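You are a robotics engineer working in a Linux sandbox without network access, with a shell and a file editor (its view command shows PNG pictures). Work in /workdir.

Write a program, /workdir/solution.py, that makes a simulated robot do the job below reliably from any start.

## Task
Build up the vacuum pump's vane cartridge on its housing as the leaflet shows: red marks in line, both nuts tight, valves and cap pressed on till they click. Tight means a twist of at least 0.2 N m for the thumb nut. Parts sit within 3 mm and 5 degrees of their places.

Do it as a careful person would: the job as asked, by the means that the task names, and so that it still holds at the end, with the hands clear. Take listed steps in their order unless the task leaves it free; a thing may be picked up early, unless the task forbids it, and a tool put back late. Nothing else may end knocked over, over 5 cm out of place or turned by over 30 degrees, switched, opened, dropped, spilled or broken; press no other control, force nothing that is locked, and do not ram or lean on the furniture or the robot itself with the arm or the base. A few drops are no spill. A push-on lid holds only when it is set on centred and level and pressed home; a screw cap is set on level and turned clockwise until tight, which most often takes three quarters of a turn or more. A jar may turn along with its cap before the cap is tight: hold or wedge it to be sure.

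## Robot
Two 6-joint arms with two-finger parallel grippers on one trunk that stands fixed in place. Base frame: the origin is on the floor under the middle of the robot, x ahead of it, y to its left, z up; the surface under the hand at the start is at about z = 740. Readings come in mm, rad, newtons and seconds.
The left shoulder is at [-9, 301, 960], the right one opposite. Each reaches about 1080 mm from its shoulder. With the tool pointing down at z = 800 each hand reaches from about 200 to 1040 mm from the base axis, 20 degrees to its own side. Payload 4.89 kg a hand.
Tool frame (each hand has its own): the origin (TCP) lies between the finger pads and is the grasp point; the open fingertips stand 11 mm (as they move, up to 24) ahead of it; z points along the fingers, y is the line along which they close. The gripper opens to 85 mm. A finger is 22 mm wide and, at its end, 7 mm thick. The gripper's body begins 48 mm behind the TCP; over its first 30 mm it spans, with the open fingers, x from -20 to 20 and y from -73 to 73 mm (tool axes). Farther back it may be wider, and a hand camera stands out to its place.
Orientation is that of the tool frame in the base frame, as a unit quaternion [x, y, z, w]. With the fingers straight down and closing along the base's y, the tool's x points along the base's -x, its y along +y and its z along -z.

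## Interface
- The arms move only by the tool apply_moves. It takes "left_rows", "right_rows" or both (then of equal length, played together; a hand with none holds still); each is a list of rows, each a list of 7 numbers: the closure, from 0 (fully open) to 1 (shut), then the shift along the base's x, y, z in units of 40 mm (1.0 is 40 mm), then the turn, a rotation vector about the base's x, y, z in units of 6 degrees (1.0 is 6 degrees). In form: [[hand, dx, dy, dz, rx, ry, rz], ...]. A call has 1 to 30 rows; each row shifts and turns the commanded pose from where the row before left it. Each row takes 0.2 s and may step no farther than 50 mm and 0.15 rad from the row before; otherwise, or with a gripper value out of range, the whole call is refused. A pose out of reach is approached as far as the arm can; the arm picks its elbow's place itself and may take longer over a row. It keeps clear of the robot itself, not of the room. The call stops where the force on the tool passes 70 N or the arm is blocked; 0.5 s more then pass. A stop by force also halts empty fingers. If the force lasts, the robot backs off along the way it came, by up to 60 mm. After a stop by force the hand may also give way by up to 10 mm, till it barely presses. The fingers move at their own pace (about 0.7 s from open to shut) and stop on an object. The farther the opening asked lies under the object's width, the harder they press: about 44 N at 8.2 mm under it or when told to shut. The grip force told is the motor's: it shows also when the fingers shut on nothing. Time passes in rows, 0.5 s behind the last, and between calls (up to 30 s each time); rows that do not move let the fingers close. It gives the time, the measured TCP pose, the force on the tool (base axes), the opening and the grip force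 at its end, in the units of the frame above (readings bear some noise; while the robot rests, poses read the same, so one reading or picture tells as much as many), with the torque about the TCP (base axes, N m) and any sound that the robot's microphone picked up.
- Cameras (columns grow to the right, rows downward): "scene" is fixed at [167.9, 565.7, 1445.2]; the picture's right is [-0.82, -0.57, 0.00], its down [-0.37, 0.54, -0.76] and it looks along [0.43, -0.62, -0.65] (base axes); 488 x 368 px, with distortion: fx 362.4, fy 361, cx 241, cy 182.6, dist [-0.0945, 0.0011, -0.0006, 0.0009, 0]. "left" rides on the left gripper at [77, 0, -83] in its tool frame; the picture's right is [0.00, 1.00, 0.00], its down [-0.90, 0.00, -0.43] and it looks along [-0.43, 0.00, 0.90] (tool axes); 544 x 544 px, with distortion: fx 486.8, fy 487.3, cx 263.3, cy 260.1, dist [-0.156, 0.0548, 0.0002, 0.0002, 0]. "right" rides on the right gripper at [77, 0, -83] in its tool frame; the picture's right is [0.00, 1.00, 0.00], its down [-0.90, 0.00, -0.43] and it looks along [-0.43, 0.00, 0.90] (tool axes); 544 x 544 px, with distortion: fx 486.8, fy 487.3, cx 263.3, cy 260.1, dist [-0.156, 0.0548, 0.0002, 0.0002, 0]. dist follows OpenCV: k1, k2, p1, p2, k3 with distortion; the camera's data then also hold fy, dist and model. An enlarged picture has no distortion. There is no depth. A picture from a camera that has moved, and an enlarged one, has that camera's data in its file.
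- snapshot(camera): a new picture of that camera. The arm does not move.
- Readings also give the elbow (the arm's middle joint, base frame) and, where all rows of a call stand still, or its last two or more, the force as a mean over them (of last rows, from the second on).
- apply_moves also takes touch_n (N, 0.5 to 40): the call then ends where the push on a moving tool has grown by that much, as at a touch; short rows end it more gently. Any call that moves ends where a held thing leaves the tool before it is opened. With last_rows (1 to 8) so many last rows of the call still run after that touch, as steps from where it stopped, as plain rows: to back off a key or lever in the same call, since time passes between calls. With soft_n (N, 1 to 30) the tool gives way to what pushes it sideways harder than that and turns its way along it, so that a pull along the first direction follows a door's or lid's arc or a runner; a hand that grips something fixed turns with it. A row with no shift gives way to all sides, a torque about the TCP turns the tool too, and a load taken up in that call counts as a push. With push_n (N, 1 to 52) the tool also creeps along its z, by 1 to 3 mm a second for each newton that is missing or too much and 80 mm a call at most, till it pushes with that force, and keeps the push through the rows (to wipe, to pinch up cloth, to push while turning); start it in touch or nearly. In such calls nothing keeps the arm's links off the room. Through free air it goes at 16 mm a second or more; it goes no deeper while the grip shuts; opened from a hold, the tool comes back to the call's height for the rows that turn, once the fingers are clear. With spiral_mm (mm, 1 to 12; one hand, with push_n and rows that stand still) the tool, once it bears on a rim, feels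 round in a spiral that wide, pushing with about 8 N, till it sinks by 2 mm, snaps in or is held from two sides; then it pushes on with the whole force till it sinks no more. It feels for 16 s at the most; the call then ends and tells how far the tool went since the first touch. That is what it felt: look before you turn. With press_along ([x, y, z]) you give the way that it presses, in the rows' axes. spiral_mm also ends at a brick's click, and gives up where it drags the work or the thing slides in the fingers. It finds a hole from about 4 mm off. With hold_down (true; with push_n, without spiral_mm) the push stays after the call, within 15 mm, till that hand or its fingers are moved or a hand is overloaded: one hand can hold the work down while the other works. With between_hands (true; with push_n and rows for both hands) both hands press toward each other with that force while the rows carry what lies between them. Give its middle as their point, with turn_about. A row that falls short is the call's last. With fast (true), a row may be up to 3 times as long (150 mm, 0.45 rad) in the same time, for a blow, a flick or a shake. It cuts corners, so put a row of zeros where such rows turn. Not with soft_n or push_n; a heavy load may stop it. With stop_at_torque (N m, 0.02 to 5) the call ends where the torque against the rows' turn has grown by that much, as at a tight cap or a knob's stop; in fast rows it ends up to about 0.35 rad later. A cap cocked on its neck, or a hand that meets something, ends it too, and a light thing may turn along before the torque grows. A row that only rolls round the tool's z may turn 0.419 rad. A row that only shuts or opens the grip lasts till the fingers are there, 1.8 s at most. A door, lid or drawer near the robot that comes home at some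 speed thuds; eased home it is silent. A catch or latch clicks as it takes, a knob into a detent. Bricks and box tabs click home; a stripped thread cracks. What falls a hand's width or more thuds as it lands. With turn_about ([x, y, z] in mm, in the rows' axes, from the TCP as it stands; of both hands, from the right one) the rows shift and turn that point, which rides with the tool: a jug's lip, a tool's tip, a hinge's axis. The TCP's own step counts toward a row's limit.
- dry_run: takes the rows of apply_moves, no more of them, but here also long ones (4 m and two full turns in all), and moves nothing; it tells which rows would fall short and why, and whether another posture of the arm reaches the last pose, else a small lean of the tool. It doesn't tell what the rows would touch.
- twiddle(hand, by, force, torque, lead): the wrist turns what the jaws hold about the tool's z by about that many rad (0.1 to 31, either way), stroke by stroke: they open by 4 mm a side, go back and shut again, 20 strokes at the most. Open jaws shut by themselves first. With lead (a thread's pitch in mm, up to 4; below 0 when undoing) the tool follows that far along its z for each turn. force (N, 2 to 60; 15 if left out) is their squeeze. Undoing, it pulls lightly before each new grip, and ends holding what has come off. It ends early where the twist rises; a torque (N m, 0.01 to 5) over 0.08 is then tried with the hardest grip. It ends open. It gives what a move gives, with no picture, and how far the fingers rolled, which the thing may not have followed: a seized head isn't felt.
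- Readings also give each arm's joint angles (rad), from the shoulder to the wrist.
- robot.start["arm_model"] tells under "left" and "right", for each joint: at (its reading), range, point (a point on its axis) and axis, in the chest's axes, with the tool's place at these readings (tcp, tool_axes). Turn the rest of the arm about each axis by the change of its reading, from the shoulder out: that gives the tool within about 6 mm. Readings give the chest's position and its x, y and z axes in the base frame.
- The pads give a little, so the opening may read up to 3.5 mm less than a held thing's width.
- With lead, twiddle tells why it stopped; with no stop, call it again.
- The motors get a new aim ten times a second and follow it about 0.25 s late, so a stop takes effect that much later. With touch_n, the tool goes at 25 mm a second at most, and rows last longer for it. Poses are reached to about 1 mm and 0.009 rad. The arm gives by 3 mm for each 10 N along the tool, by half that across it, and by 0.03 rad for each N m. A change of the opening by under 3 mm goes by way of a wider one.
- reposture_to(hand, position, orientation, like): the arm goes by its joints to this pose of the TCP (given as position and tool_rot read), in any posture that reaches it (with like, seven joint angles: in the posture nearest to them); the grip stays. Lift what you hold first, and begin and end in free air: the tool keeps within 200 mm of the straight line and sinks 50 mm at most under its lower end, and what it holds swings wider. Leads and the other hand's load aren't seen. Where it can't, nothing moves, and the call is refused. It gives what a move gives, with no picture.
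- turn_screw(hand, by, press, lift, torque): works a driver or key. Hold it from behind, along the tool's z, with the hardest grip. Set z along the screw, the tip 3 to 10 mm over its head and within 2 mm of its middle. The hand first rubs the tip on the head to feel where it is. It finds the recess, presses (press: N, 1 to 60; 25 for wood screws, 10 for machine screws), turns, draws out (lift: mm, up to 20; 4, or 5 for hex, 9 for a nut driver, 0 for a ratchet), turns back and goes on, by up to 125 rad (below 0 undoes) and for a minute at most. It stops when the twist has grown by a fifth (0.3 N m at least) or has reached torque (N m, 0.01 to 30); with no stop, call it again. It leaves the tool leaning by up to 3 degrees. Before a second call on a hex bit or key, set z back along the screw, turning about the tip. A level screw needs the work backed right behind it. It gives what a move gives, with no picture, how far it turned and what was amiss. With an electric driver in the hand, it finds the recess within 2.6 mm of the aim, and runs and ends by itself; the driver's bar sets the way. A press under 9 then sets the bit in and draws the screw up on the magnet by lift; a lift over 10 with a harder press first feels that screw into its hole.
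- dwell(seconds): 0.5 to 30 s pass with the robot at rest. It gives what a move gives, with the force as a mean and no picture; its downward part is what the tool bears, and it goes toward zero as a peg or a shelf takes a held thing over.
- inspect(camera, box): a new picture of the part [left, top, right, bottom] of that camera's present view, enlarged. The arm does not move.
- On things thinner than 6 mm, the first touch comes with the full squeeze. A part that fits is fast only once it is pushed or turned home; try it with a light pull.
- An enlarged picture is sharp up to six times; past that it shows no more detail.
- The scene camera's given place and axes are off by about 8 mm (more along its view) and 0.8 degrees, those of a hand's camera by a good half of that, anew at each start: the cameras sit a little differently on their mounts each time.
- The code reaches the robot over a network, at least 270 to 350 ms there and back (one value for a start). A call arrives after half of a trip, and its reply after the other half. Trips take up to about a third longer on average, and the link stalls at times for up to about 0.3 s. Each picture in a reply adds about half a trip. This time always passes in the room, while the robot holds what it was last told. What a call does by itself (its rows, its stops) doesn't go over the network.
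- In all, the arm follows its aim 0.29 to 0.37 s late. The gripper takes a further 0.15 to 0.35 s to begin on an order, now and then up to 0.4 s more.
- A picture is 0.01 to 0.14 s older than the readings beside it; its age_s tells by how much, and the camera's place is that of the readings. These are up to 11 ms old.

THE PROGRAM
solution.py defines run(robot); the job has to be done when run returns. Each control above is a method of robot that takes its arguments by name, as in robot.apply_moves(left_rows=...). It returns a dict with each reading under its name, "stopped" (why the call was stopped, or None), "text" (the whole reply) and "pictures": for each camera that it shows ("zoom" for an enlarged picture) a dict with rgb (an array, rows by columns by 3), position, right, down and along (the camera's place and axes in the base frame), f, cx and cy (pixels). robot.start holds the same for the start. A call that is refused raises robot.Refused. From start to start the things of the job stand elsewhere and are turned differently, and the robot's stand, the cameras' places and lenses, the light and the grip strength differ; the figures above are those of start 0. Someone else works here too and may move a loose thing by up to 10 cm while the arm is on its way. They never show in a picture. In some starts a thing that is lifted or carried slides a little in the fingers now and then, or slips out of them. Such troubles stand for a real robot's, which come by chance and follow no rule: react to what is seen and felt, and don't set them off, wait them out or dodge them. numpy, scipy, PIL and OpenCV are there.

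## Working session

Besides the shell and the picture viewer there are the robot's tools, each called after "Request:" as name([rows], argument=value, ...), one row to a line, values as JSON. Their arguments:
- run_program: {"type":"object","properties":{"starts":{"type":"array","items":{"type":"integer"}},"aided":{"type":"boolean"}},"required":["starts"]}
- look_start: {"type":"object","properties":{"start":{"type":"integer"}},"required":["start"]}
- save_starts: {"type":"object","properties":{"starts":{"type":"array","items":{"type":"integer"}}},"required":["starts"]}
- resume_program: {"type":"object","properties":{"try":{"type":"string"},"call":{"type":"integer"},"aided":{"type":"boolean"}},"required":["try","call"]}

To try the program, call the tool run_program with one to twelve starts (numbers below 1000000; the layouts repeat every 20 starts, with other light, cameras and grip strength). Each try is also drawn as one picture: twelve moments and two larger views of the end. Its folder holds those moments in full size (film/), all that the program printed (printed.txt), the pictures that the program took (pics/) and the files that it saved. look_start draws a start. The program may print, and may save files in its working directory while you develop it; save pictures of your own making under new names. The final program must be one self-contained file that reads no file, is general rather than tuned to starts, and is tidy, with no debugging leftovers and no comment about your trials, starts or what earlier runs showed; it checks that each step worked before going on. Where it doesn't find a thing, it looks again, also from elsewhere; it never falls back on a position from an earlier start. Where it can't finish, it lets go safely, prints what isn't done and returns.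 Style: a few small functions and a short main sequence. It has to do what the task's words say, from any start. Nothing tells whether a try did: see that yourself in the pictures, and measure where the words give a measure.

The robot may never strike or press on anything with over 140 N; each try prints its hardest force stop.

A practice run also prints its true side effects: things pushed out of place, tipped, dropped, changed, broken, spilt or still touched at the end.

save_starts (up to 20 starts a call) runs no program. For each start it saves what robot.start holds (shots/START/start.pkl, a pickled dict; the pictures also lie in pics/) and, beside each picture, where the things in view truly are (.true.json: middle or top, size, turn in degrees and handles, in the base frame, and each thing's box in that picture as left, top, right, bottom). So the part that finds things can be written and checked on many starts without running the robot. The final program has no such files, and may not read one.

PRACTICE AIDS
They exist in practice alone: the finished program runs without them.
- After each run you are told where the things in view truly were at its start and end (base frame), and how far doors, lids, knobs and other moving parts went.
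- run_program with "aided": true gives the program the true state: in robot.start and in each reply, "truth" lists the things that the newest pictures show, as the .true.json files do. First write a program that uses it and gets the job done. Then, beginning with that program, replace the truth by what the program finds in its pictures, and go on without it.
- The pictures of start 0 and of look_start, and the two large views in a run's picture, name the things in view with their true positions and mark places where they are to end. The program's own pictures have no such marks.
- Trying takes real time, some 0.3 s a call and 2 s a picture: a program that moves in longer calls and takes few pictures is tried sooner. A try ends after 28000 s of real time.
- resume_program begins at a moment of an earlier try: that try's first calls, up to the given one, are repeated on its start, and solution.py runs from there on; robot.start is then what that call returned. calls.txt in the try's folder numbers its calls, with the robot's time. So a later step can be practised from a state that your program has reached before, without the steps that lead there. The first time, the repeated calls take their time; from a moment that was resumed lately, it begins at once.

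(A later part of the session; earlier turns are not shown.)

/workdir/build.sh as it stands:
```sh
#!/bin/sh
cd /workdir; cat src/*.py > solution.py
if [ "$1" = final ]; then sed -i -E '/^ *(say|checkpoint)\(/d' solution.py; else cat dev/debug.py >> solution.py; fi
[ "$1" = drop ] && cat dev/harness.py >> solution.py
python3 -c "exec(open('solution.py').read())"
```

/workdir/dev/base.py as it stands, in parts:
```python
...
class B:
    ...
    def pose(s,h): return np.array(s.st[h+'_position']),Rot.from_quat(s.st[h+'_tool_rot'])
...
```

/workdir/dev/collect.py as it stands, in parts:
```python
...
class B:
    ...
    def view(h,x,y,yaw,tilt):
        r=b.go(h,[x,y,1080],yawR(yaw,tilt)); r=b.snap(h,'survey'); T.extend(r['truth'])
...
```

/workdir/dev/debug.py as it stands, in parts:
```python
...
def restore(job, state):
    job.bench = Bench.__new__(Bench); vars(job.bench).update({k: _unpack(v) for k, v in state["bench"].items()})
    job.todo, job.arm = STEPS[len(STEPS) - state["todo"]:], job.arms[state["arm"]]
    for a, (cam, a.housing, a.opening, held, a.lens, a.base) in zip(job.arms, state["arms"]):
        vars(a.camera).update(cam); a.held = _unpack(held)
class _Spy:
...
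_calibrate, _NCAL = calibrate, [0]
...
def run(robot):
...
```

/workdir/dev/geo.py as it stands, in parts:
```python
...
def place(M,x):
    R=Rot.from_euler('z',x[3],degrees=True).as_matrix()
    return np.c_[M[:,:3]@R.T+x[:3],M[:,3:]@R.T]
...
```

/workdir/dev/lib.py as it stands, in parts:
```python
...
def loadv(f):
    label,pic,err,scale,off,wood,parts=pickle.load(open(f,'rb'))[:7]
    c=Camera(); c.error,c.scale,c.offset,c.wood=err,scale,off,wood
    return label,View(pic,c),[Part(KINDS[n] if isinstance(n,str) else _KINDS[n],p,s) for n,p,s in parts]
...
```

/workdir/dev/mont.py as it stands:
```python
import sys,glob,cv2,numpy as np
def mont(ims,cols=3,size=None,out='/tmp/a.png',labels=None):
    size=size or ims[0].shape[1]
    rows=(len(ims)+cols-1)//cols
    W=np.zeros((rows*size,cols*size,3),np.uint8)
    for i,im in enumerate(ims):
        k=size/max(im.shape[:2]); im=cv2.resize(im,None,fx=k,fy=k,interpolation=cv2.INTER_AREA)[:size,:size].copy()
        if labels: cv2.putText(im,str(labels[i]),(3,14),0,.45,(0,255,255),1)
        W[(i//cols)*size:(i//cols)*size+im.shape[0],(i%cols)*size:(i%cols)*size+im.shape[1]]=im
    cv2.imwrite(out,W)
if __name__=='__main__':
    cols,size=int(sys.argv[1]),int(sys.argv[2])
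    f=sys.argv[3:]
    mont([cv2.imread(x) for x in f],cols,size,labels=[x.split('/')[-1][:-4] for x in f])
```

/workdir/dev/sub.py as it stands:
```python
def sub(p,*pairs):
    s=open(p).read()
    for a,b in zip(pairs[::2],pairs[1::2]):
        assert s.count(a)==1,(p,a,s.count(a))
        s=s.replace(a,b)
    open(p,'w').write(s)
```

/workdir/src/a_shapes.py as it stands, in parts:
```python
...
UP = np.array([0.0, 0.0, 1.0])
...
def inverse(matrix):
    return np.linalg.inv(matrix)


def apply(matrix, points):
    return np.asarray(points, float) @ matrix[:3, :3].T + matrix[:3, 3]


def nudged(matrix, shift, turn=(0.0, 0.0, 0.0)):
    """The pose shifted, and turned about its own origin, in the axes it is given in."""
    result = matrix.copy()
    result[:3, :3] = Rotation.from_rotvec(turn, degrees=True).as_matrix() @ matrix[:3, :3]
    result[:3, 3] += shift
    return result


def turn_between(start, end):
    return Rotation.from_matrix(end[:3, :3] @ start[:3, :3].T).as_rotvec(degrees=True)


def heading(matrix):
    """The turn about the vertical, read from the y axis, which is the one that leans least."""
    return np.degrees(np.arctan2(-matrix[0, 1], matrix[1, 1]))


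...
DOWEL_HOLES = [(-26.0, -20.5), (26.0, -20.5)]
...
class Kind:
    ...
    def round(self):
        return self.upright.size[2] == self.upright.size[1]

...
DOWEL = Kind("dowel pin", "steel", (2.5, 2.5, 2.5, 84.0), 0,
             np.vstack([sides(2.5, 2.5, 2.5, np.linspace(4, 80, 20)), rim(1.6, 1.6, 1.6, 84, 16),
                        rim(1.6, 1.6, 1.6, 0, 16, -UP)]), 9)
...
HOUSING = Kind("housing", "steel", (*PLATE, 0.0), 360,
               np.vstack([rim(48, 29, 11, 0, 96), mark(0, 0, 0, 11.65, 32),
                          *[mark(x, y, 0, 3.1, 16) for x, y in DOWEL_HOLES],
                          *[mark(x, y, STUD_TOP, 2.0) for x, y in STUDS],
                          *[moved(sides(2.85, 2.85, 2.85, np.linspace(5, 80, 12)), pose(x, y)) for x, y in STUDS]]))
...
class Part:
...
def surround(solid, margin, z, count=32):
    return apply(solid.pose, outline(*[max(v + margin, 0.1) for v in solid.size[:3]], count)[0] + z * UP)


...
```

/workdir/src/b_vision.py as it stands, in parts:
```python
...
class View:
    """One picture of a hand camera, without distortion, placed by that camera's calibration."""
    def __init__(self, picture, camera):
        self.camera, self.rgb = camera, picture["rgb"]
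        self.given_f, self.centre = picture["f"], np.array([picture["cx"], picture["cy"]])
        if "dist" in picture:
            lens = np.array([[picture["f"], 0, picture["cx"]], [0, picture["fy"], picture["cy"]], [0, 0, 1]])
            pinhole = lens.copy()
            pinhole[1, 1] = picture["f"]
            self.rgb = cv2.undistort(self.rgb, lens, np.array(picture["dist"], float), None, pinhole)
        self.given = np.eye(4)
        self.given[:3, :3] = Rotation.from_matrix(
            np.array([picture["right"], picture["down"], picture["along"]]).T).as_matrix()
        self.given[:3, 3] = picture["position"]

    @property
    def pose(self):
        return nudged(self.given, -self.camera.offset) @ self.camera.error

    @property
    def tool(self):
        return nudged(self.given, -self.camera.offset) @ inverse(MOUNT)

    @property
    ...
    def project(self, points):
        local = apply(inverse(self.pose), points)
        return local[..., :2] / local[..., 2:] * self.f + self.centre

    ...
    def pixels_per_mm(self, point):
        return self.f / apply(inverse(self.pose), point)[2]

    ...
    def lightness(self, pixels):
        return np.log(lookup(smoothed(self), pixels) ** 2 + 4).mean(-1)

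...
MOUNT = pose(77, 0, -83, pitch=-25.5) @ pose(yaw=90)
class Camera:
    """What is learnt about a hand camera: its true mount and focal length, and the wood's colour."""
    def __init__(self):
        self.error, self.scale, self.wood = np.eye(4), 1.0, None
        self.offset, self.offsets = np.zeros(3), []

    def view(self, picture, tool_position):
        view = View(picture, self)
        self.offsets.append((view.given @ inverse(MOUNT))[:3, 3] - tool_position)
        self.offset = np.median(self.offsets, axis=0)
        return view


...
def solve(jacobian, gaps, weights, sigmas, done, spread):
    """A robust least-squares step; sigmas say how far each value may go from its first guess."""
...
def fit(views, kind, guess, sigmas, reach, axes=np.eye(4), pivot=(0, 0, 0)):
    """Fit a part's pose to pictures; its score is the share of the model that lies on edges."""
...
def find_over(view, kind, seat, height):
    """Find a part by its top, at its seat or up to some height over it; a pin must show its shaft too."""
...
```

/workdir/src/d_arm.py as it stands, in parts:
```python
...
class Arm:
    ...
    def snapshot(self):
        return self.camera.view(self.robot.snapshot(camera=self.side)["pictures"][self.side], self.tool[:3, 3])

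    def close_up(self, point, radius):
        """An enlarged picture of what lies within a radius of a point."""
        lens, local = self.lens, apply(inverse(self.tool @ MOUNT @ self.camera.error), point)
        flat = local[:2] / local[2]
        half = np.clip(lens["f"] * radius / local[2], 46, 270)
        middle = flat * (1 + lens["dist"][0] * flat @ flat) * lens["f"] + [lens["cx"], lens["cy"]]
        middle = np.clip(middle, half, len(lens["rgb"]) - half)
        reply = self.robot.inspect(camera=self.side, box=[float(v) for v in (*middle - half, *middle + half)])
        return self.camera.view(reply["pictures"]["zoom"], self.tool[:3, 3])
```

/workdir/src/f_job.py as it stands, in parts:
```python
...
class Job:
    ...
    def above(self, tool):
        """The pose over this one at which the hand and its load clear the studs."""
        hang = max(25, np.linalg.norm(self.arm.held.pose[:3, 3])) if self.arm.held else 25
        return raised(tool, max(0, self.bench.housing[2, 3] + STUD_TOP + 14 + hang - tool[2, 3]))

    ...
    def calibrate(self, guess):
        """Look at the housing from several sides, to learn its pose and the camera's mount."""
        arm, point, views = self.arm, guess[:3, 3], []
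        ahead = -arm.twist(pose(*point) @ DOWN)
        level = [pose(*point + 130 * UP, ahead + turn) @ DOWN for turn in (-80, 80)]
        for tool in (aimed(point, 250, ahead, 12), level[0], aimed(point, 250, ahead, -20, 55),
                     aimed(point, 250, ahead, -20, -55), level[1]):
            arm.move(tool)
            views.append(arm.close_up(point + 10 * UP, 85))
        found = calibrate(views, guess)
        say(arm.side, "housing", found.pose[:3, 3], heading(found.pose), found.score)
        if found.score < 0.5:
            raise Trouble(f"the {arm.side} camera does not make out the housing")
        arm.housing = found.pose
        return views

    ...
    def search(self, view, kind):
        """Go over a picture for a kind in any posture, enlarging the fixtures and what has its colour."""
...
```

```bash
cd /workdir && ./build.sh && cat dev/lib.py | head -40 && cat > dev/t_cal.py <<'E'
import sys, glob
exec(open('dev/lib.py').read())
def load(path):
    pics, rest = pickle.load(open(path, 'rb'))
    cam = Camera(); cam.offset = pics[-1][1]
    return [View(p, cam) for p, _ in pics], rest[0], cam
if __name__ == '__main__':
  for path in sorted(glob.glob(sys.argv[1] if len(sys.argv) > 1 else 'runs/02*/cal*.pkl')):
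    views, guess, cam = load(path)
    f = _calibrate(views, guess)
    per = [round(float(fit([v], HOUSING, f.pose, np.zeros(6), 0).score), 2) for v in views]
    print(path[5:], f.pose[:3, 3], round(float(f.score), 2), per, 'cam', cam.error[:3, 3], turn_between(np.eye(4), cam.error), round(cam.scale, 4), 'off', cam.offset)
E
export OMP_NUM_THREADS=1 OPENBLAS_NUM_THREADS=1; python3 dev/t_cal.py
```

```text
import glob,pickle,json,sys,time
sys.path.insert(0,'/workdir/dev')
from mont import mont
for _f in sorted(glob.glob('/workdir/src/*.py'))+['/workdir/dev/debug.py']: exec(compile(open(_f).read(),_f,'exec'))
def say(*a,**k): pass
def draw(view,parts,label=True):
    im=view.rgb[...,::-1].copy()
    for p in parts:
        e=moved(p.kind.edges,p.pose); e=e[showing(e,view.pose[:3,3])]
        for u in view.project(e[:,0]):
            if abs(u).max()<3000: cv2.circle(im,(int(u[0]*8),int(u[1]*8)),4,(0,255,0),-1,cv2.LINE_AA,3)
        u=view.project(p.pose[:3,3])
        if label and abs(u).max()<3000: cv2.putText(im,f'{p.kind.name[:9]} {p.score:.2f}',(int(u[0])+8,int(u[1])-8),0,.4,(0,0,255),1)
    return im
def survey_log(d):
    L=pickle.load(open(d+'/log.pkl','rb')); C={'left':Camera(),'right':Camera()}
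    for p in L: p['v']=C[p['h']].view(p,p['tool'][0])
    T={(t['name'],*t['centre']):t for p in L if p.get('truth') for t in p['truth']}
    return L,C,list(T.values())
def calibrated_log(d,close=False):
    L,C,T=survey_log(d); c=pickle.load(open('/workdir/dev/cal.pkl','rb'))[d]
    for h in C: C[h].error,C[h].scale=c[h][:2]
    if close: return [p['v'] for p in L if p['tag']!='survey']
    return [p['v'] for p in L if p['tag']=='survey'],T,c['H']
KINDS={k.name:k for k in _KINDS if not k.righted}
def loadv(f):
    label,pic,err,scale,off,wood,parts=pickle.load(open(f,'rb'))[:7]
    c=Camera(); c.error,c.scale,c.offset,c.wood=err,scale,off,wood
    return label,View(pic,c),[Part(KINDS[n] if isinstance(n,str) else _KINDS[n],p,s) for n,p,s in parts]
class FakeRobot:
    class Refused(Exception): pass
    def __init__(s,k=0): s.start=pickle.load(open(f'/workdir/shots/{k}/start.pkl','rb'))
def load_job(f):
    j=Job(FakeRobot()); restore(j,pickle.load(open(f,'rb'))); return j
def loadpic(f):
    p=json.load(open(f[:-4]+'.json')); p['rgb']=cv2.imread(f)[...,::-1].copy(); return p
def replay_views(d):
    fs=[f for f in sorted(glob.glob(d+'/pics/*.png')) if not f.split('/')[-1].startswith('000')][:23]
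    C=[Camera(),Camera()]
    return [View(loadpic(f),C[i>=13]) for i,f in enumerate(fs)]
020_start112/cal1.pkl [815.34 -59.73 780.28] 0.73 [0.74, 0.66, 0.7, 0.68, 0.85] cam [ -0.95  -2.89 -12.66] [ 0.06 -0.46 -0.11] 1.0023 off [-0.28  0.75 -1.24]
020_start112/cal2.pkl [815.81 -59.68 779.9 ] 0.75 [0.72, 0.79, 0.76, 0.72, 0.78] cam [-1.79  0.99 -8.36] [-0.56 -0.3   0.2 ] 1.0024 off [0.86 0.57 0.39]
020_start118/cal1.pkl [ 716.29 -109.75  779.36] 0.73 [0.75, 0.65, 0.75, 0.76, 0.73] cam [-0.07 -1.65  7.17] [ 0.43 -0.12  0.1 ] 1.003 off [-0.57 -0.55 -0.14]
020_start118/cal2.pkl [ 716.25 -109.62  779.65] 0.72 [0.58, 0.79, 0.66, 0.77, 0.79] cam [ 0.6   4.25 11.94] [ 0.44 -0.41 -0.91] 1.0034 off [-0.2   0.91  0.61]
020_start128/cal1.pkl [715.55 -59.86 780.21] 0.74 [0.76, 0.76, 0.76, 0.62, 0.82] cam [ -2.6    3.29 -12.61] [ 0.31 -0.04 -0.41] 1.0028 off [ 0.13  1.08 -1.1 ]
020_start128/cal2.pkl [715.67 -60.22 779.83] 0.73 [0.62, 0.84, 0.68, 0.68, 0.84] cam [ 4.4  -0.19 -7.93] [-0.   -0.15  0.38] 1.0021 off [ 1.25 -0.02  0.57]
020_start131/cal1.pkl [ 715.86 -109.66  779.66] 0.77 [0.75, 0.76, 0.78, 0.71, 0.84] cam [0.76 3.45 1.04] [ 0.39 -0.03  0.58] 1.0023 off [-0.74 -0.37 -0.38]
020_start131/cal2.pkl [ 715.82 -109.77  779.84] 0.76 [0.77, 0.81, 0.72, 0.68, 0.83] cam [ 3.43 -1.74 -1.36] [-0.31 -0.07  0.14] 1.0025 off [-0.09  1.07  0.55]
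020_start145/cal1.pkl [715.93 -59.61 779.58] 0.74 [0.72, 0.76, 0.77, 0.62, 0.85] cam [ 1.42 -0.22 -8.62] [ 0.26 -0.1   0.07] 1.0026 off [ 0.83 -0.83 -0.39]
020_start145/cal2.pkl [716.22 -59.81 779.83] 0.77 [0.71, 0.82, 0.77, 0.74, 0.81] cam [-5.4   6.43 -0.63] [ 0.31 -0.08  0.22] 1.0034 off [-1.   -0.36  0.45]
020_start147/cal1.pkl [ 714.94 -159.82  781.42] 0.72 [0.73, 0.74, 0.67, 0.58, 0.86] cam [ -0.87   2.87 -14.15] [ 0.03 -0.24 -0.34] 1.0028 off [ 0.    0.55 -3.02]
020_start147/cal2.pkl [ 715.87 -159.74  779.16] 0.77 [0.79, 0.85, 0.67, 0.7, 0.82] cam [-4.3  -5.64  2.82] [ 0.14 -0.17 -0.38] 1.0008 off [0.68 0.86 0.42]
020_start155/cal1.pkl [816.01 -59.49 779.37] 0.73 [0.76, 0.77, 0.77, 0.58, 0.76] cam [ 0.42 -0.45  0.67] [ 0.43 -0.21 -0.29] 1.0027 off [-0.48  0.94 -0.38]
020_start155/cal2.pkl [815.94 -59.66 778.99] 0.73 [0.73, 0.8, 0.58, 0.73, 0.78] cam [-1.3   2.42  8.94] [0.14 0.03 0.32] 1.0012 off [0.97 0.6  0.56]
020_start159/cal1.pkl [ 715.83 -109.64  779.61] 0.77 [0.75, 0.78, 0.77, 0.71, 0.84] cam [0.27 2.46 4.85] [0.5  0.18 0.45] 1.0023 off [-0.71 -0.59 -0.29]
020_start159/cal2.pkl [ 715.87 -109.97  779.58] 0.75 [0.81, 0.81, 0.64, 0.67, 0.8] cam [4.86 3.68 2.41] [ 0.35 -0.08  0.39] 1.0044 off [-0.26  0.68  0.4 ]
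020_start160/cal1.pkl [715.92 -59.89 779.39] 0.7 [0.68, 0.74, 0.67, 0.53, 0.88] cam [-1.01  1.91 -9.45] [ 0.03 -0.16  0.16] 1.0011 off [-0.49  0.57 -0.39]
020_start160/cal2.pkl [719.18 -59.85 780.7 ] 0.77 [0.74, 0.81, 0.73, 0.78, 0.8] cam [-2.81  9.78 -4.01] [ 0.18 -0.01 -0.38] 1.0026 off [-2.29  0.33 -0.51]
020_start167/cal1.pkl [ 715.65 -159.75  779.82] 0.71 [0.71, 0.75, 0.62, 0.64, 0.81] cam [ -0.51  -2.07 -12.  ] [-0.14 -0.06  0.15] 1.002 off [ 0.36 -0.97 -0.4 ]
020_start167/cal2.pkl [ 715.97 -159.83  779.4 ] 0.73 [0.68, 0.85, 0.52, 0.78, 0.83] cam [-6.04 -3.57  6.38] [-0.33 -0.46  0.11] 0.9997 off [-1.05 -0.18  0.61]
020_start174/cal1.pkl [ 715.94 -159.38  779.39] 0.76 [0.79, 0.74, 0.71, 0.68, 0.87] cam [-6.22  0.12 -5.54] [ 0.43 -0.31 -0.16] 1.0036 off [-0.05  0.96 -0.32]
020_start174/cal2.pkl [ 715.48 -159.48  780.19] 0.74 [0.74, 0.71, 0.73, 0.76, 0.77] cam [  1.27  -2.12 -12.19] [ 0.44  0.12 -0.17] 0.9994 off [ 1.39  0.08 -0.59]
020_start178/cal1.pkl [ 716.2  -109.75  779.78] 0.66 [0.63, 0.75, 0.61, 0.54, 0.79] cam [-1.66 -1.38  0.96] [ 0.48 -0.36  0.26] 1.0033 off [ 0.97 -0.5  -0.24]
020_start178/cal2.pkl [ 716.2  -109.83  779.62] 0.76 [0.79, 0.82, 0.7, 0.68, 0.81] cam [-1.36  1.79  5.88] [ 0.65 -0.29  0.03] 1.0038 off [-0.44 -0.74  0.65]
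```

```bash
cd /workdir && export OMP_NUM_THREADS=1 OPENBLAS_NUM_THREADS=1; cat > /tmp/t.py <<'E'
exec(open('dev/lib.py').read())
for d in ('runs/019_start160', 'runs/018_start147', 'runs/019_start174'):
    fs = sorted(glob.glob(d + '/state_*.pkl'))
    for f in (fs[0], fs[3], fs[-1]):
        s = pickle.load(open(f, 'rb'))
        print(f, [a[0]['offset'] for a in s['arms']])
    s = pickle.load(open(fs[0], 'rb'))
    for a in s['arms']: print(np.array(a[0]['offsets']).T)
    s = pickle.load(open(fs[-1], 'rb'))
    for a in s['arms']: print(np.array(a[0]['offsets']).T)
for k in range(5):
    st = pickle.load(open(f'shots/{k}/start.pkl', 'rb'))
    for side in ('right', 'left'):
        c = Camera(); c.view(st['pictures'][side], np.array(st[side + '_position'])); print(k, side, c.offset)
E
python3 /tmp/t.py; head -30 runs/020_start160/calls.txt | cut -c1-200; ls runs/020_start160/pics | head -5; cat runs/020_start160/pics/00[1-3]*.json | head -c 1500
```

```text
runs/019_start160/state_0048.pkl [array([-0.49,  0.77, -0.21]), array([-2.34,  0.34, -0.78])]
runs/019_start160/state_0105.pkl [array([-0.47,  0.69, -0.38]), array([-2.23,  0.35, -1.  ])]
runs/019_start160/state_0454.pkl [array([-0.48,  0.7 , -0.37]), array([-2.16,  0.44, -1.14])]
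[[-0.89 -0.3  -0.53 -0.34 -0.54 -0.51 -0.07 -0.45 -0.53]
 [ 0.81  0.43  0.89  0.62  0.51  0.67  0.95  1.18  0.69]
 [ 0.27 -0.59 -0.13 -0.21 -0.44 -0.3  -0.8  -0.42 -0.12]]
[[-2.73 -3.17 -2.8  -2.23 -2.46  2.08 -1.58 -1.69 -1.23]
 [ 0.35  0.33  0.07 -0.33  2.31  3.66  1.22  1.51 -2.34]
 [-0.47 -0.29 -0.41 -1.02 -0.02 -1.   -2.11 -2.12 -1.05]]
[[-0.26 -0.23 -0.4  -0.55 -0.55 -0.48 -0.39 -0.48 -0.47]
 [ 0.61  0.58  0.76  0.64  0.73  0.87  0.53  0.44  0.78]
 [-0.   -0.68 -0.48 -0.43 -0.4  -0.49 -0.19 -0.11 -0.36]]
[[-2.1   1.08 -2.51  1.05 -2.5   0.92 -2.58  0.93 -2.66]
 [ 1.46  3.92  0.48 -2.75  1.5   3.76  0.31 -2.98  0.47]
 [-1.05 -1.06 -1.3  -1.32 -1.02 -1.19 -1.15 -1.28 -1.34]]
runs/018_start147/state_0048.pkl [array([ 0.01,  0.72, -3.14]), array([0.64, 0.76, 0.5 ])]
runs/018_start147/state_0140.pkl [array([ 0.16,  0.76, -3.03]), array([0.64, 0.76, 0.5 ])]
runs/018_start147/state_0275.pkl [array([ 0.19,  0.73, -3.03]), array([0.74, 0.77, 0.5 ])]
[[ 0.51  0.16  0.05 -0.53 -0.21 -0.44  1.7   1.4  -1.13]
 [ 0.26  0.72  0.35  0.48  1.19 -0.93  1.11  1.5   2.02]
 [-3.16 -3.64 -3.25 -3.05 -3.32 -3.07 -2.65 -2.39 -2.98]]
[[0.74 1.   0.66 0.59 0.62 0.61 0.74 1.07 0.63]
 [0.62 0.77 1.07 0.92 0.5  0.59 0.66 1.06 0.76]
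 [0.36 0.42 0.78 0.72 0.16 0.55 0.46 0.38 0.68]]
[[ 0.81 -0.49  0.22 -0.78  0.53  0.67  0.77  0.61  0.48]
 [ 0.76 -0.81  0.76  2.    1.1   0.9   0.73  0.24  0.56]
 [-2.96 -3.19 -3.19 -3.19 -3.   -3.12 -3.03 -2.83 -3.23]]
[[0.59 0.62 0.61 0.74 1.07 0.63 0.85 1.05 0.8 ]
 [0.92 0.5  0.59 0.66 1.06 0.76 0.6  0.95 0.86]
 [0.72 0.16 0.55 0.46 0.38 0.68 0.5  0.26 0.5 ]]
runs/019_start174/state_0048.pkl [array([-0.04,  0.78, -0.37]), array([ 1.32, -0.02, -0.47])]
runs/019_start174/state_0103.pkl [array([-0.02,  0.83, -0.37]), array([ 1.32, -0.02, -0.47])]
runs/019_start174/state_0409.pkl [array([-0.03,  0.92, -0.36]), array([ 1.32,  0.08, -0.43])]
[[ 0.11 -0.05  0.31 -0.01 -0.04 -0.04 -0.05 -0.04  0.01]
 [ 0.53  0.78  0.61  0.7   1.31  0.78  0.75  0.56  1.03]
 [-0.67  0.05 -0.22 -0.28 -0.37 -0.42 -0.5  -0.18  0.03]]
[[ 1.31  1.31  1.34  1.36  1.1   0.85  1.77  1.36  1.57]
 [ 0.54  0.08  0.07 -0.11 -0.16 -0.27 -0.33 -0.34  0.4 ]
 [-0.56 -0.28 -0.57 -0.26 -0.59 -0.52 -0.42  0.19 -0.43]]
[[-0.26  0.13 -0.11 -0.16 -0.28 -0.31  0.08  0.13 -0.  ]
 [ 1.12  1.01  1.13  1.07  0.98  0.94  0.85  0.89  0.77]
 [-0.27 -0.02 -0.49 -0.26 -0.28 -0.12 -0.36 -0.39 -0.23]]
[[ 1.57  1.41  1.11  1.24  1.02  1.66  1.34  1.3   1.63]
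 [ 0.4   0.52  0.68  0.08 -0.27 -0.04  0.77  0.58  0.21]
 [-0.43 -0.11 -0.53 -0.42 -0.55 -0.44 -0.15 -0.1  -0.56]]
0 right [ 0.39  1.28 -0.31]
0 left [ 1.2  -0.21  0.3 ]
1 right [-0.69  0.92 -0.49]
1 left [0.87 0.86 0.27]
2 right [ 0.19  0.89 -0.39]
2 left [ 0.77 -0.56  0.19]
3 right [-0.91 -0.28 -0.21]
3 left [0.09 0.9  0.49]
4 right [ 1.04  0.64 -0.65]
4 left [ 0.74 -0.9   0.25]
1 2.6 s apply_moves
2 5.0 s apply_moves
3 5.5 s snapshot
4 7.7 s apply_moves
5 8.2 s snapshot
6 10.9 s apply_moves
7 11.3 s snapshot
8 13.5 s apply_moves
9 13.8 s snapshot
10 16.0 s apply_moves
11 16.4 s snapshot
12 18.7 s apply_moves
13 19.0 s snapshot
14 21.2 s apply_moves
15 21.6 s snapshot
16 23.7 s apply_moves
17 24.1 s snapshot
18 27.4 s apply_moves
19 27.8 s inspect
20 31.1 s apply_moves
21 31.5 s inspect
22 35.0 s apply_moves
23 35.3 s inspect
24 37.2 s apply_moves
25 37.6 s inspect
26 41.2 s apply_moves
27 41.6 s inspect
28 46.2 s apply_moves
29 48.0 s apply_moves
30 48.4 s snapshot
000_left.json
000_left.png
000_right.json
000_right.png
000_scene.json
{"position": [389.0, -169.9, 1174.6], "right": [-0.0006, 1.0, -0.0057], "down": [0.964, 0.0021, 0.2658], "along": [0.2658, -0.0053, -0.964], "f": 486.8, "cx": 263.3, "cy": 260.1, "fy": 487.3, "dist": [-0.156, 0.0548, 0.0002, 0.0002, 0], "model": "radial", "age_s": 0.041}
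```

Request:
save_starts(starts=[160,147,1001,1002,1003,1004,1005,1006,1007,1008,1009,1010,1011,1012,1013,1014,1015,1016,1017,1018])

```text
shots/160: start.pkl, pics/000_scene.true.json, pics/000_right.true.json, pics/000_left.true.json
shots/147: start.pkl, pics/000_scene.true.json, pics/000_right.true.json, pics/000_left.true.json
shots/1001: start.pkl, pics/000_scene.true.json, pics/000_right.true.json, pics/000_left.true.json
shots/1002: start.pkl, pics/000_scene.true.json, pics/000_right.true.json, pics/000_left.true.json
shots/1003: start.pkl, pics/000_scene.true.json, pics/000_right.true.json, pics/000_left.true.json
shots/1004: start.pkl, pics/000_scene.true.json, pics/000_right.true.json, pics/000_left.true.json
shots/1005: start.pkl, pics/000_scene.true.json, pics/000_right.true.json, pics/000_left.true.json
shots/1006: start.pkl, pics/000_scene.true.json, pics/000_right.true.json, pics/000_left.true.json
shots/1007: start.pkl, pics/000_scene.true.json, pics/000_right.true.json, pics/000_left.true.json
shots/1008: start.pkl, pics/000_scene.true.json, pics/000_right.true.json, pics/000_left.true.json
shots/1009: start.pkl, pics/000_scene.true.json, pics/000_right.true.json, pics/000_left.true.json
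shots/1010: start.pkl, pics/000_scene.true.json, pics/000_right.true.json, pics/000_left.true.json
shots/1011: start.pkl, pics/000_scene.true.json, pics/000_right.true.json, pics/000_left.true.json
shots/1012: start.pkl, pics/000_scene.true.json, pics/000_right.true.json, pics/000_left.true.json
shots/1013: start.pkl, pics/000_scene.true.json, pics/000_right.true.json, pics/000_left.true.json
shots/1014: start.pkl, pics/000_scene.true.json, pics/000_right.true.json, pics/000_left.true.json
shots/1015: start.pkl, pics/000_scene.true.json, pics/000_right.true.json, pics/000_left.true.json
shots/1016: start.pkl, pics/000_scene.true.json, pics/000_right.true.json, pics/000_left.true.json
shots/1017: start.pkl, pics/000_scene.true.json, pics/000_right.true.json, pics/000_left.true.json
shots/1018: start.pkl, pics/000_scene.true.json, pics/000_right.true.json, pics/000_left.true.json
```

```bash
cd /workdir && export OMP_NUM_THREADS=1 OPENBLAS_NUM_THREADS=1; cat > /tmp/t.py <<'E'
exec(open('dev/lib.py').read())
import os
for k in sorted(map(int, os.listdir('shots'))):
    st = pickle.load(open(f'shots/{k}/start.pkl', 'rb'))
    out = []
    for side in ('right', 'left'):
        v = View(st['pictures'][side], Camera())
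        tool = pose(*st[side + '_position']); tool[:3, :3] = Rotation.from_quat(st[side + '_tool_rot']).as_matrix()
        m = inverse(tool) @ v.given
        out += [m[:3, 3], turn_between(MOUNT, m), st['pictures'][side]['f'], st['pictures'][side]['rgb'].shape[0]]
    print(k, *out)
E
python3 /tmp/t.py
```

```text
0 [ 76.6   1.3 -82.7] [ 0.03  0.01 -0.01] 486.8 544 [ 75.8  -0.2 -83.3] [ 0.03  0.   -0.03] 486.8 544
1 [ 77.6   0.9 -82.6] [-0.02  0.06  0.01] 486.8 544 [ 76.1   0.9 -83.3] [0.02 0.02 0.01] 486.8 544
2 [ 76.6    0.99 -82.8 ] [-0.    0.14  0.07] 486.8 544 [ 76.    -0.45 -83.4 ] [-0.    0.16  0.09] 486.8 544
3 [ 77.9  -0.4 -82.8] [-0.03  0.01 -0.05] 486.8 544 [ 76.9    0.95 -83.5 ] [-0.01  0.01  0.05] 486.8 544
4 [ 75.9   0.6 -82.4] [-0.05  0.04  0.03] 486.8 544 [ 76.2  -1.  -83.3] [-0.07  0.04 -0.  ] 486.8 544
5 [ 76.7    1.09 -82.9 ] [-0.04 -0.03  0.02] 486.8 544 [ 75.9  -0.4 -83.5] [-0.03 -0.   -0.05] 486.8 544
6 [ 76.6   -0.81 -82.6 ] [ 0.04 -0.06  0.09] 486.8 544 [ 77.8  -0.2 -83.5] [ 0.07 -0.06 -0.02] 486.8 544
7 [ 77.8  -0.9 -82.6] [-0.01  0.02 -0.08] 486.8 544 [ 77.5   0.6 -83.5] [-0.01  0.07 -0.11] 486.8 544
8 [ 76.3   0.9 -82.8] [ 0.   -0.03 -0.02] 486.8 544 [ 75.8  -0.8 -83.7] [ 0.03  0.   -0.03] 486.8 544
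9 [ 76.7   -1.01 -82.3 ] [ 0.08 -0.09  0.14] 486.8 544 [ 78.2   -0.14 -83.5 ] [ 0.07 -0.08  0.16] 486.8 544
10 [ 75.7   0.4 -82.5] [ 0.02 -0.11  0.06] 486.8 544 [ 76.7  -1.1 -83.6] [ 0.06 -0.07  0.05] 486.8 544
11 [ 75.63   0.4  -82.75] [ 0.02  0.12 -0.07] 486.8 544 [ 77.1  -1.  -83.4] [ 0.06  0.06 -0.11] 486.8 544
12 [ 77.2   1.1 -82.4] [-0.04  0.    0.  ] 486.8 544 [ 75.7    0.05 -83.7 ] [-0.03  0.01  0.11] 486.8 544
13 [ 76.64  -1.   -82.45] [0.03 0.01 0.03] 486.8 544 [ 78.    0.  -83.5] [ 0.06 -0.02 -0.  ] 486.8 544
14 [ 76.    0.  -82.8] [ 0.02  0.06 -0.12] 486.8 544 [ 76.9  -0.9 -83.6] [ 0.03  0.04 -0.11] 486.8 544
15 [ 76.3   0.2 -82.8] [-0.06  0.04  0.02] 486.8 544 [ 76.7   -0.65 -83.3 ] [0.   0.03 0.13] 486.8 544
16 [ 75.9  -0.3 -82.8] [ 0.04 -0.07  0.04] 486.8 544 [ 77.4  -0.6 -83.6] [ 0.05 -0.07  0.  ] 486.8 544
17 [ 77.5   0.5 -82.4] [-0.06  0.02 -0.03] 486.8 544 [ 76.2    0.85 -83.7 ] [-0.02  0.03  0.08] 486.8 544
18 [ 76.2   0.  -82.9] [ 0.02 -0.08 -0.05] 486.8 544 [ 76.8  -0.6 -83.4] [ 0.04 -0.03 -0.08] 486.8 544
19 [ 77.4   0.6 -82.7] [-0.12  0.03 -0.07] 486.8 544 [ 76.4   0.6 -83.4] [-0.08  0.07 -0.06] 486.8 544
147 [ 76.7   0.5 -80.1] [-0.04  0.08 -0.06] 486.8 544 [ 76.2   0.7 -83.4] [-0.05  0.1  -0.08] 486.8 544
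160 [ 77.4    0.99 -82.7 ] [0.07 0.01 0.1 ] 486.8 544 [ 79.4   0.6 -82. ] [ 0.1   0.02 -0.  ] 486.8 544
1001 [ 77.    0.7 -83. ] [0.02 0.04 0.1 ] 486.8 544 [ 76.2    0.25 -83.2 ] [0.05 0.02 0.19] 486.8 544
1002 [ 77.2   0.6 -82.7] [-0.07 -0.06 -0.02] 486.8 544 [ 76.1   0.3 -83.6] [-0.02 -0.04 -0.06] 486.8 544
1003 [ 76.6   1.  -82.5] [-0.15  0.01  0.05] 486.8 544 [ 75.8  -0.2 -83.5] [-0.14  0.01  0.05] 486.8 544
1004 [ 77.6  -0.3 -82.9] [ 0.01  0.02 -0.02] 486.8 544 [ 77.5   0.7 -83.5] [ 0.03 -0.   -0.05] 486.8 544
1005 [ 77.1  -0.7 -82.5] [-0.02  0.04 -0.03] 486.8 544 [ 77.9    0.76 -83.6 ] [0.02 0.02 0.08] 486.8 544
1006 [ 77.4    0.97 -82.6 ] [ 0.17 -0.09 -0.05] 486.8 544 [ 75.8    0.55 -83.4 ] [ 0.12 -0.08  0.04] 486.8 544
1007 [ 77.5   0.3 -82.7] [0.01 0.08 0.07] 486.8 544 [ 76.5   0.5 -83.4] [0.03 0.08 0.07] 486.8 544
1008 [ 78.6    0.26 -82.2 ] [ 0.2   0.02 -0.03] 486.8 544 [ 76.5   1.3 -83.5] [ 0.14  0.04 -0.02] 486.8 544
1009 [ 77.6   0.8 -82.5] [ 0.01 -0.01  0.02] 486.8 544 [ 75.9   0.7 -83.3] [ 0.03 -0.02  0.04] 486.8 544
1010 [ 76.1  -0.3 -82.7] [ 0.03 -0.04 -0.06] 486.8 544 [ 77.2  -1.  -83.3] [ 0.03 -0.06 -0.07] 486.8 544
1011 [ 76.8  -1.4 -82.4] [-0.06 -0.02 -0.  ] 486.8 544 [ 78.1   0.  -83.6] [-0.06 -0.02 -0.02] 486.8 544
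1012 [ 77.   -0.9 -82.6] [ 0.08 -0.02  0.04] 486.8 544 [ 77.4   0.4 -83.4] [ 0.1  -0.02  0.03] 486.8 544
1013 [ 76.3  -0.5 -82.6] [ 0.01 -0.03  0.01] 486.8 544 [ 77.6  -0.6 -83.4] [ 0.04 -0.04 -0.01] 486.8 544
1014 [ 77.53   0.9  -82.86] [ 0.05  0.01 -0.08] 486.8 544 [ 76.    0.6 -83.6] [ 0.02  0.04 -0.13] 486.8 544
1015 [ 74.7  -0.5 -79.6] [-0.05  0.   -0.06] 486.8 544 [ 77.1  -0.9 -83.4] [-0.05  0.03 -0.06] 486.8 544
1016 [ 77.2  -0.8 -82.7] [-0.04 -0.05 -0.02] 486.8 544 [ 79.5   0.4 -82.8] [ 0.02 -0.01 -0.03] 486.8 544
1017 [ 77.7   0.  -82.6] [-0.07  0.04 -0.09] 486.8 544 [ 76.7   1.2 -83.3] [-0.03  0.03 -0.1 ] 486.8 544
1018 [ 77.2   1.1 -82.6] [-0.01 -0.02  0.01] 486.8 544 [ 76.     0.65 -83.5 ] [ 0.02 -0.06  0.12] 486.8 544
```

```bash
cd /workdir && export OMP_NUM_THREADS=1 OPENBLAS_NUM_THREADS=1; cat dev/t_check.py; cat dev/harness.py | head -70; cat dev/t_explan.py; grep -n "offset" dev/*.py | grep -v "solution_run\|exp_head\|base.py" | cut -c1-170
```

```text
exec(open('/workdir/dev/lib.py').read())
import subprocess
L=subprocess.run("grep 'check dowel\|check short vane' runs/01[5-9]_*/printed.txt",shell=True,capture_output=True,text=True).stdout.splitlines()
out=[]
def say(*a,**k): out.append([round(float(x),2) for x in a[1:]])
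for l in L:
    d=l.split('/printed')[0]; n=int(re.search(r'\[v(\d+)\]',l)[1])
    lab,v,P=loadv(f'{d}/v{n:03d}.pkl'); seat=P[1].pose; kind=DOWEL if 'dowel' in l else SHORT_VANE
    felt='True' in l; out.clear()
    seen=find_over(v,kind,seat,75.8 if kind is DOWEL else 18); h=seen.pose[2,3]-seat[2,3]
    r=shows(v,Part(kind,seat),seat)
    if not felt or not r or h>2.5: print(d[5:],n,kind.name,felt,'h %.1f s %.2f'%(h,seen.score),r,out,l.split('T:')[1][:120] if 'T:' in l else '')

# ---- dev only: drop parts on purpose and try to stand them up again
def _truth(name):
    return [(t["centre"], t.get("tilt")) for t in (_SPY[0].truth or []) if t["name"] == name]
def _drop(job, step, rng):
    arm = job.arm
    _, seat = best_setting(arm, arm.held, step, job.seat(arm, step), job.bench.obstacles())
    start, end = job.above(arm.tool), job.above(arm.held.tool(seat))
    rows, at = [], arm.tool
    for p in (start, job.refuge(start), job.refuge(end)):
        if not np.allclose(at, p, rtol=0, atol=[0.02, 0.02, 0.02, 3]): rows += arm.rows(at, p, 45) + [STILL]; at = p
    k = int(rng.integers(2 if step.kind is DOWEL else 1, 6)); rows = (rows + [STILL] * 10)[:k + 2] + [STILL] * 2
    g = [arm.opening] * k + [arm.held.width + 4] * 4
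    arm.note(job.robot.apply_moves(**{arm.side + "_rows": [[float(v) for v in (1 - w / FULL_OPENING, *r)] for w, r in zip(g, rows)]}))
    arm.held = None; say("DROPPED", step.kind.name, k, arm.tool[:3, 3])
_real_run = _run
def _run(robot):
    if not robot.start.get("truth"): return _real_run(robot)
    job = Job(robot); job.explore(); b = job.bench
    rng = np.random.default_rng(int(robot.start["left_position"][0] * 10))
    picks = list(rng.permutation(TESTS))
    for i in picks:
        if _T[0] > LIMIT: break
        step = STEPS[i]; checkpoint(job); say("== TEST", step.kind.name); t0 = _T[0]
        b.built = b.built[:1]
        b.bumps, b.doubts, b.upset = [], [], set()
        job.todo = [s for s in STEPS if s.kind is not step.kind] + [step] * max(1, len(b.parts_of(step.kind)))
        dropped, troubled, result, others = False, False, "FAILED", []
        _pick, _locate = Job.pick, Job.locate
        class Ready(Exception): pass
        def locate(self, kind):
            part = _locate(self, kind)
            mine = [p for p in b.parts_of(kind) if not any(overlap(p, o) for o in others)]
            if dropped and not mine: raise Missing("only its sibling is found")
            return max(mine, key=lambda p: p.score) if dropped else part
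        def pick(self, part, grip):
            if dropped and grip.carried.kind is step.kind and not grip.turned and (leaning(grip.pose) < 1 and not part.tilted):
                self.arm.opening = grip.opened; tool = grip.tool(part.pose)
                self.look_closely(part, raised(tool, part.kind.bite + 21)); raise Ready()
            _pick(self, part, grip)
        Job.pick, Job.locate = pick, locate
        for attempt in range(10):
            try:
                if _T[0] - t0 > 450 or _T[0] > LIMIT + 250: result = "TIMEOUT"; break
                if troubled:
                    if not job.arm.held: job.arm.set_fingers(max(job.arm.opening, job.arm.width + 5))
                    job.arm.move(job.above(job.arm.tool))
                    if job.arm.held: job.set_aside()
                troubled = False
                goal = job.fetch(step)
                if goal and not dropped:
                    others = list(b.parts_of(step.kind)); _drop(job, goal, rng); dropped = troubled = True; b.upset.add(step.kind)
                elif goal is step: say("could go in directly"); job.set_aside()
                elif goal: job.put(goal)
            except Ready: result = "OK"; break
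            except Trouble as trouble:
                print(trouble); troubled = True; b.upset.add(step.kind)
            except Missing as trouble:
                result = "MISSING"; break
            except Exception:
                traceback.print_exc(file=sys.stdout); result = "CRASH"; break
        Job.pick, Job.locate = _pick, _locate
        say("RESULT", step.kind.name, result, int(_T[0] - t0), _truth(step.kind.name))
        try:
            if job.arm.held: job.set_aside()
            job.arm.move(job.above(job.arm.tool))
        except Trouble as trouble: print(trouble)
    job.withdraw()
TESTS, LIMIT = [0, 1, 3, 3, 3, 6, 8, 8, 8, 10, 11, 13, 15, 17, 18], 1050
import sys,os
src=open('/workdir/dev/t_exam.py').read().split("if __name__")[0]; exec(src)
for f in sorted(glob.glob('/workdir/runs/'+sys.argv[1]+'/e*.pkl')):
    if len(sys.argv)>2 and not _re.search(sys.argv[2],f): continue
    j,part,radius,seen,truth,views=load_exam(f); b=j.bench; c='/tmp/seen_'+f.split('runs/')[1].replace('/','_')
    if os.path.exists(c): seen=_unpack(pickle.load(open(c,'rb')))
    else:
        seen=b.make_out(views,part.kind.upright,part.middle,radius,part)
        if seen.score<0.55 and seen.kind.upright is DOWEL: seen=max([b.make_out(views,DOWEL,p.middle,29) for p in b.empty_sleeves()]+[seen],key=lambda p:p.score)
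        pickle.dump(_pack(seen),open(c,'wb'))
    ts=near_truth(truth,seen.middle); t=ts[0] if ts else None
    head=f"{f.split('/')[-2][-2:]} {f[-8:-4]} {part.kind.name[:10]:10} {seen.score:.2f} h{seen.kind.height:4.1f} lean{leaning(seen.pose):3.0f} {seen.middle.round()} e{np.linalg.norm(seen.middle-t['centre']) if t and t['name']==seen.kind.name else -1:.1f}"
    if seen.score<0.55: print(head); continue
    b.forget(part); b.keep([seen]); 
    step=[s for s in STEPS if s.kind is seen.kind.upright][0]
    t0=time.time(); arm,grip,goal=j.plan(seen,step)
    if grip and goal is step and not grip.turned and not seen.tilted and '-a' not in sys.argv: continue
    if grip: what=f"{'turn' if grip.turned else 'plain'} lean{leaning(grip.pose):.0f} gap{grip.opened-grip.width:.0f} {'direct' if goal is step else 'aside'}"
    else:
        way=best_drag(arm,seen,b.obstacles(but=seen)); what='DRAG '+str(way[1].round()) if way else 'NONE'
    print(head,arm.side,what,f'{time.time()-t0:.0f}s',flush=True)
dev/debug.py:15:                         views=[(v.picture, v.camera.error, v.camera.scale, v.camera.offset, v.camera.wood) for v in views]), open(f"e{_CALLS[0]:04d}.pkl"
dev/debug.py:25:        pickle.dump((words[0], view.picture, view.camera.error, view.camera.scale, view.camera.offset, view.camera.wood, [(_kid(p.kind), p.pose, p.score) 
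dev/debug.py:48:                 arms=[(dict(vars(a.camera), offsets=a.camera.offsets[-9:]), a.housing, a.opening, _pack(a.held), {k: (v if k != "rgb" else [0] * len(v)) 
dev/debug.py:71:    pickle.dump(([(v.picture, v.camera.offset) for v in views], rest), open(f"cal{_NCAL[0]}.pkl", "wb"))
dev/lib.py:28:    c=Camera(); c.error,c.scale,c.offset,c.wood=err,scale,off,wood
dev/t_cal.py:5:    cam = Camera(); cam.offset = pics[-1][1]
dev/t_cal.py:12:    print(path[5:], f.pose[:3, 3], round(float(f.score), 2), per, 'cam', cam.error[:3, 3], turn_between(np.eye(4), cam.error), round(cam.scale, 4), 'off',
dev/t_exam.py:10:        c=Camera(); c.error,c.scale,c.offset,c.wood=err,sc,off,wood; views.append(View(pic,c))
```

```bash
cd /workdir && export OMP_NUM_THREADS=1 OPENBLAS_NUM_THREADS=1; cat > /tmp/t.py <<'E'
exec(open('dev/lib.py').read())
D = []
for f in sorted(glob.glob('runs/01[6-9]_*/state_*.pkl')):
    s = pickle.load(open(f, 'rb'))
    for k, a in enumerate(s['arms']):
        d = np.linalg.norm(np.array(a[0]['offsets']) - a[0]['offset'], axis=1)
        D += [(round(x, 2), f.split('/')[1], k) for x in d]
D = sorted(set(D)); print(len(D), np.percentile([d[0] for d in D], [50, 90, 99]))
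from collections import Counter
print(Counter((d[1], d[2]) for d in D if d[0] > 1.2)); print([d for d in D if '160' not in d[1] and '147' not in d[1]][-8:])
E
python3 /tmp/t.py
python3 - <<'E'
exec(open('dev/sub.py').read())
sub('src/b_vision.py', '''        self.given = np.eye(4)
        self.given[:3, :3] = Rotation.from_matrix(
            np.array([picture["right"], picture["down"], picture["along"]]).T).as_matrix()
        self.given[:3, 3] = picture["position"]

    @property
    def pose(self):
        return nudged(self.given, -self.camera.offset) @ self.camera.error

    @property
    def tool(self):
        return nudged(self.given, -self.camera.offset) @ inverse(MOUNT)
''', '''        place = pose(*picture["position"])
        place[:3, :3] = Rotation.from_matrix(np.c_[picture["right"], picture["down"], picture["along"]]).as_matrix()
        self.given = place @ inverse(MOUNT)  # the tool's pose as the picture tells it

    @property
    def tool(self):
        return nudged(self.given, -self.camera.offset[:3] - self.given[:3, :3] @ self.camera.offset[3:])

    @property
    def pose(self):
        return self.tool @ MOUNT @ self.camera.error
''', '''        self.offset, self.offsets = np.zeros(3), []

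    def view(self, picture, tool_position):
        view = View(picture, self)
        self.offsets.append((view.given @ inverse(MOUNT))[:3, 3] - tool_position)
        self.offset = np.median(self.offsets, axis=0)
        return view
''', '''        self.offset = np.zeros(6)  # of the pictures' places from the readings: in base axes, in tool axes
        self.sums = 0.1 * np.eye(6, 7)

    def view(self, picture, tool):
        """Take in a picture; each one adds to a least-squares fit of the offset."""
        view = View(picture, self)
        rows = np.c_[np.eye(3), tool[:3, :3], (view.given - tool)[:3, 3]]
        self.sums += rows[:, :6].T @ rows
        self.offset = np.linalg.solve(self.sums[:, :6], self.sums[:, 6])
        return view
''')
sub('src/d_arm.py', '["pictures"][self.side], self.tool[:3, 3])', '["pictures"][self.side], self.tool)', '["zoom"], self.tool[:3, 3])', '["zoom"], self.tool)')
sub('dev/debug.py', 'dict(vars(a.camera), offsets=a.camera.offsets[-9:])', 'dict(vars(a.camera))',
    'vars(a.camera).update(cam); a.held', 'vars(a.camera).update(cam); a.camera.offset = np.r_[a.camera.offset, 0, 0, 0][:6]; a.held')
sub('dev/lib.py', 'c.wood=err,scale,off,wood', 'c.wood=err,scale,np.r_[off,0,0,0][:6],wood')
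sub('dev/t_exam.py', 'c.wood=err,sc,off,wood', 'c.wood=err,sc,np.r_[off,0,0,0][:6],wood')
sub('dev/t_cal.py', 'cam.offset = pics[-1][1]', 'cam.offset = np.r_[pics[-1][1], 0, 0, 0][:6]')
sub('src/f_job.py', 'heading(found.pose), found.score)', 'heading(found.pose), found.score, arm.camera.offset)')
E
cat > dev/t_check2.py <<'E'
exec(open('/workdir/dev/lib.py').read())
import subprocess
L=subprocess.run("grep 'check dowel\|check end cover\|check spacer' runs/01[5-9]_*/printed.txt",shell=True,capture_output=True,text=True).stdout.splitlines()
rows=[]
for l in L:
    d=l.split('/printed')[0]; n=int(re.search(r'\[v(\d+)\]',l)[1])
    lab,v,P=loadv(f'{d}/v{n:03d}.pkl'); seat=P[1].pose
    if 'cover' in l:
        if 'True' not in l: continue
        seats=[(seat@pose(x,y,-61.8),0) for x,y in DOWEL_HOLES]
    elif 'dowel' in l: seats=[(seat,1 if 'True' in l else 2)]
    else: continue
    for seat,truth in seats:
        seen=find_over(v,DOWEL,seat,75.8); h=seen.pose[2,3]-seat[2,3]
        s0=fit([v],DOWEL.above(75),seat,(.6,.6,2,0,0,0),1.3).score
        L_=lambda m,z: np.median(v.lightness(v.project(surround(Part(DOWEL,seat),m,z))[None]))
        cover=L_(3,73.8)
        rows.append((truth,L_(-1.3,73.8)-cover,s0,h,seen.score,L_(-1.3,84)-cover,d[5:],n))
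        c=v.project(apply(seat,78*UP)); r=12*v.pixels_per_mm(seat[:3,3]+78*UP)
        cv2.imwrite(f'/tmp/dw_{len(rows)-1}.png',cv2.resize(cv2.getRectSubPix(v.rgb[...,::-1].copy(),(int(2*r),)*2,tuple(c)),(110,110)))
pickle.dump(rows,open('/tmp/dw.pkl','wb'))
for t in (0,1,2):
    A=np.array([r[1:6] for r in rows if r[0]==t]); print(t,len(A)); print(np.percentile(A,[0,2,10,50,90,98,100],axis=0).T)
for r in rows:
    if r[0]==2: print(np.array(r[1:6]),r[6:])
E
python3 dev/t_check2.py 2>&1 | grep -v Warn
```

```text
2978 [0.3  0.54 1.67]
Counter({('018_start147', 0): 30, ('019_start160', 1): 19})
[(np.float64(1.04), '016_start103', 1), (np.float64(1.04), '019_start173', 0), (np.float64(1.05), '019_start173', 0), (np.float64(1.07), '019_start173', 0), (np.float64(1.14), '017_start134', 1), (np.float64(1.16), '018_start158', 0), (np.float64(1.17), '018_start158', 0), (np.float64(1.18), '018_start145', 1)]
  L=subprocess.run("grep 'check dowel\|check end cover\|check spacer' runs/01[5-9]_*/printed.txt",shell=True,capture_output=True,text=True).stdout.splitlines()
0 56
[[-1.75 -1.73 -1.68 -1.45 -1.32 -1.26 -1.21]
 [ 0.05  0.05  0.07  0.24  0.3   0.31  0.36]
 [-2.41 -2.34 -2.12 -1.48 44.45 70.67 75.13]
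 [ 0.14  0.16  0.19  0.27  0.31  0.35  0.36]
 [-0.21 -0.21 -0.2  -0.12 -0.05 -0.03 -0.03]]
1 59
[[-1.   -0.76 -0.56 -0.39 -0.17 -0.12 -0.07]
 [ 0.22  0.3   0.36  0.48  0.55  0.59  0.6 ]
 [-1.27 -1.06 -0.42  0.37  1.11  1.26  1.3 ]
 [ 0.22  0.3   0.36  0.48  0.55  0.59  0.6 ]
 [-0.43 -0.37 -0.3  -0.17 -0.09 -0.07 -0.06]]
2 2
[[-0.51 -0.51 -0.51 -0.5  -0.49 -0.49 -0.49]
 [ 0.42  0.42  0.42  0.45  0.48  0.49  0.49]
 [-0.22 -0.2  -0.11  0.3   0.72  0.81  0.83]
 [ 0.42  0.42  0.42  0.45  0.48  0.49  0.49]
 [-0.29 -0.29 -0.29 -0.28 -0.27 -0.26 -0.26]]
[-0.51  0.42 -0.22  0.42 -0.29] ('018_start147', 31)
[-0.49  0.49  0.83  0.49 -0.26] ('019_start161', 145)
```

```bash
cd /workdir && python3 - <<'E'
import pickle, numpy as np, cv2
R=pickle.load(open('/tmp/dw.pkl','rb'))
for w in (0,0.5,1,1.5,2):
    e=[r[1]+w*(r[2]-.33) for r in R if r[0]==0]; f=[r[1]+w*(r[2]-.33) for r in R if r[0]]
    print(w, np.sort(e)[-3:].round(2), np.sort(f)[:3].round(2))
e=sorted([k for k,r in enumerate(R) if r[0]==0],key=lambda k:-R[k][1])[:8]; f=sorted([k for k,r in enumerate(R) if r[0]],key=lambda k:R[k][1])[:8]
cv2.imwrite('/tmp/a.png',np.vstack([np.hstack([cv2.imread(f'/tmp/dw_{k}.png') for k in row]) for row in (e,f)]))
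E
```

```text
0 [-1.26 -1.26 -1.21] [-1.   -0.76 -0.73]
0.5 [-1.34 -1.31 -1.31] [-1.02 -0.72 -0.64]
1 [-1.37 -1.37 -1.33] [-1.03 -0.68 -0.57]
1.5 [-1.42 -1.39 -1.36] [-1.04 -0.63 -0.62]
2 [-1.46 -1.42 -1.38] [-1.05 -0.68 -0.59]
```

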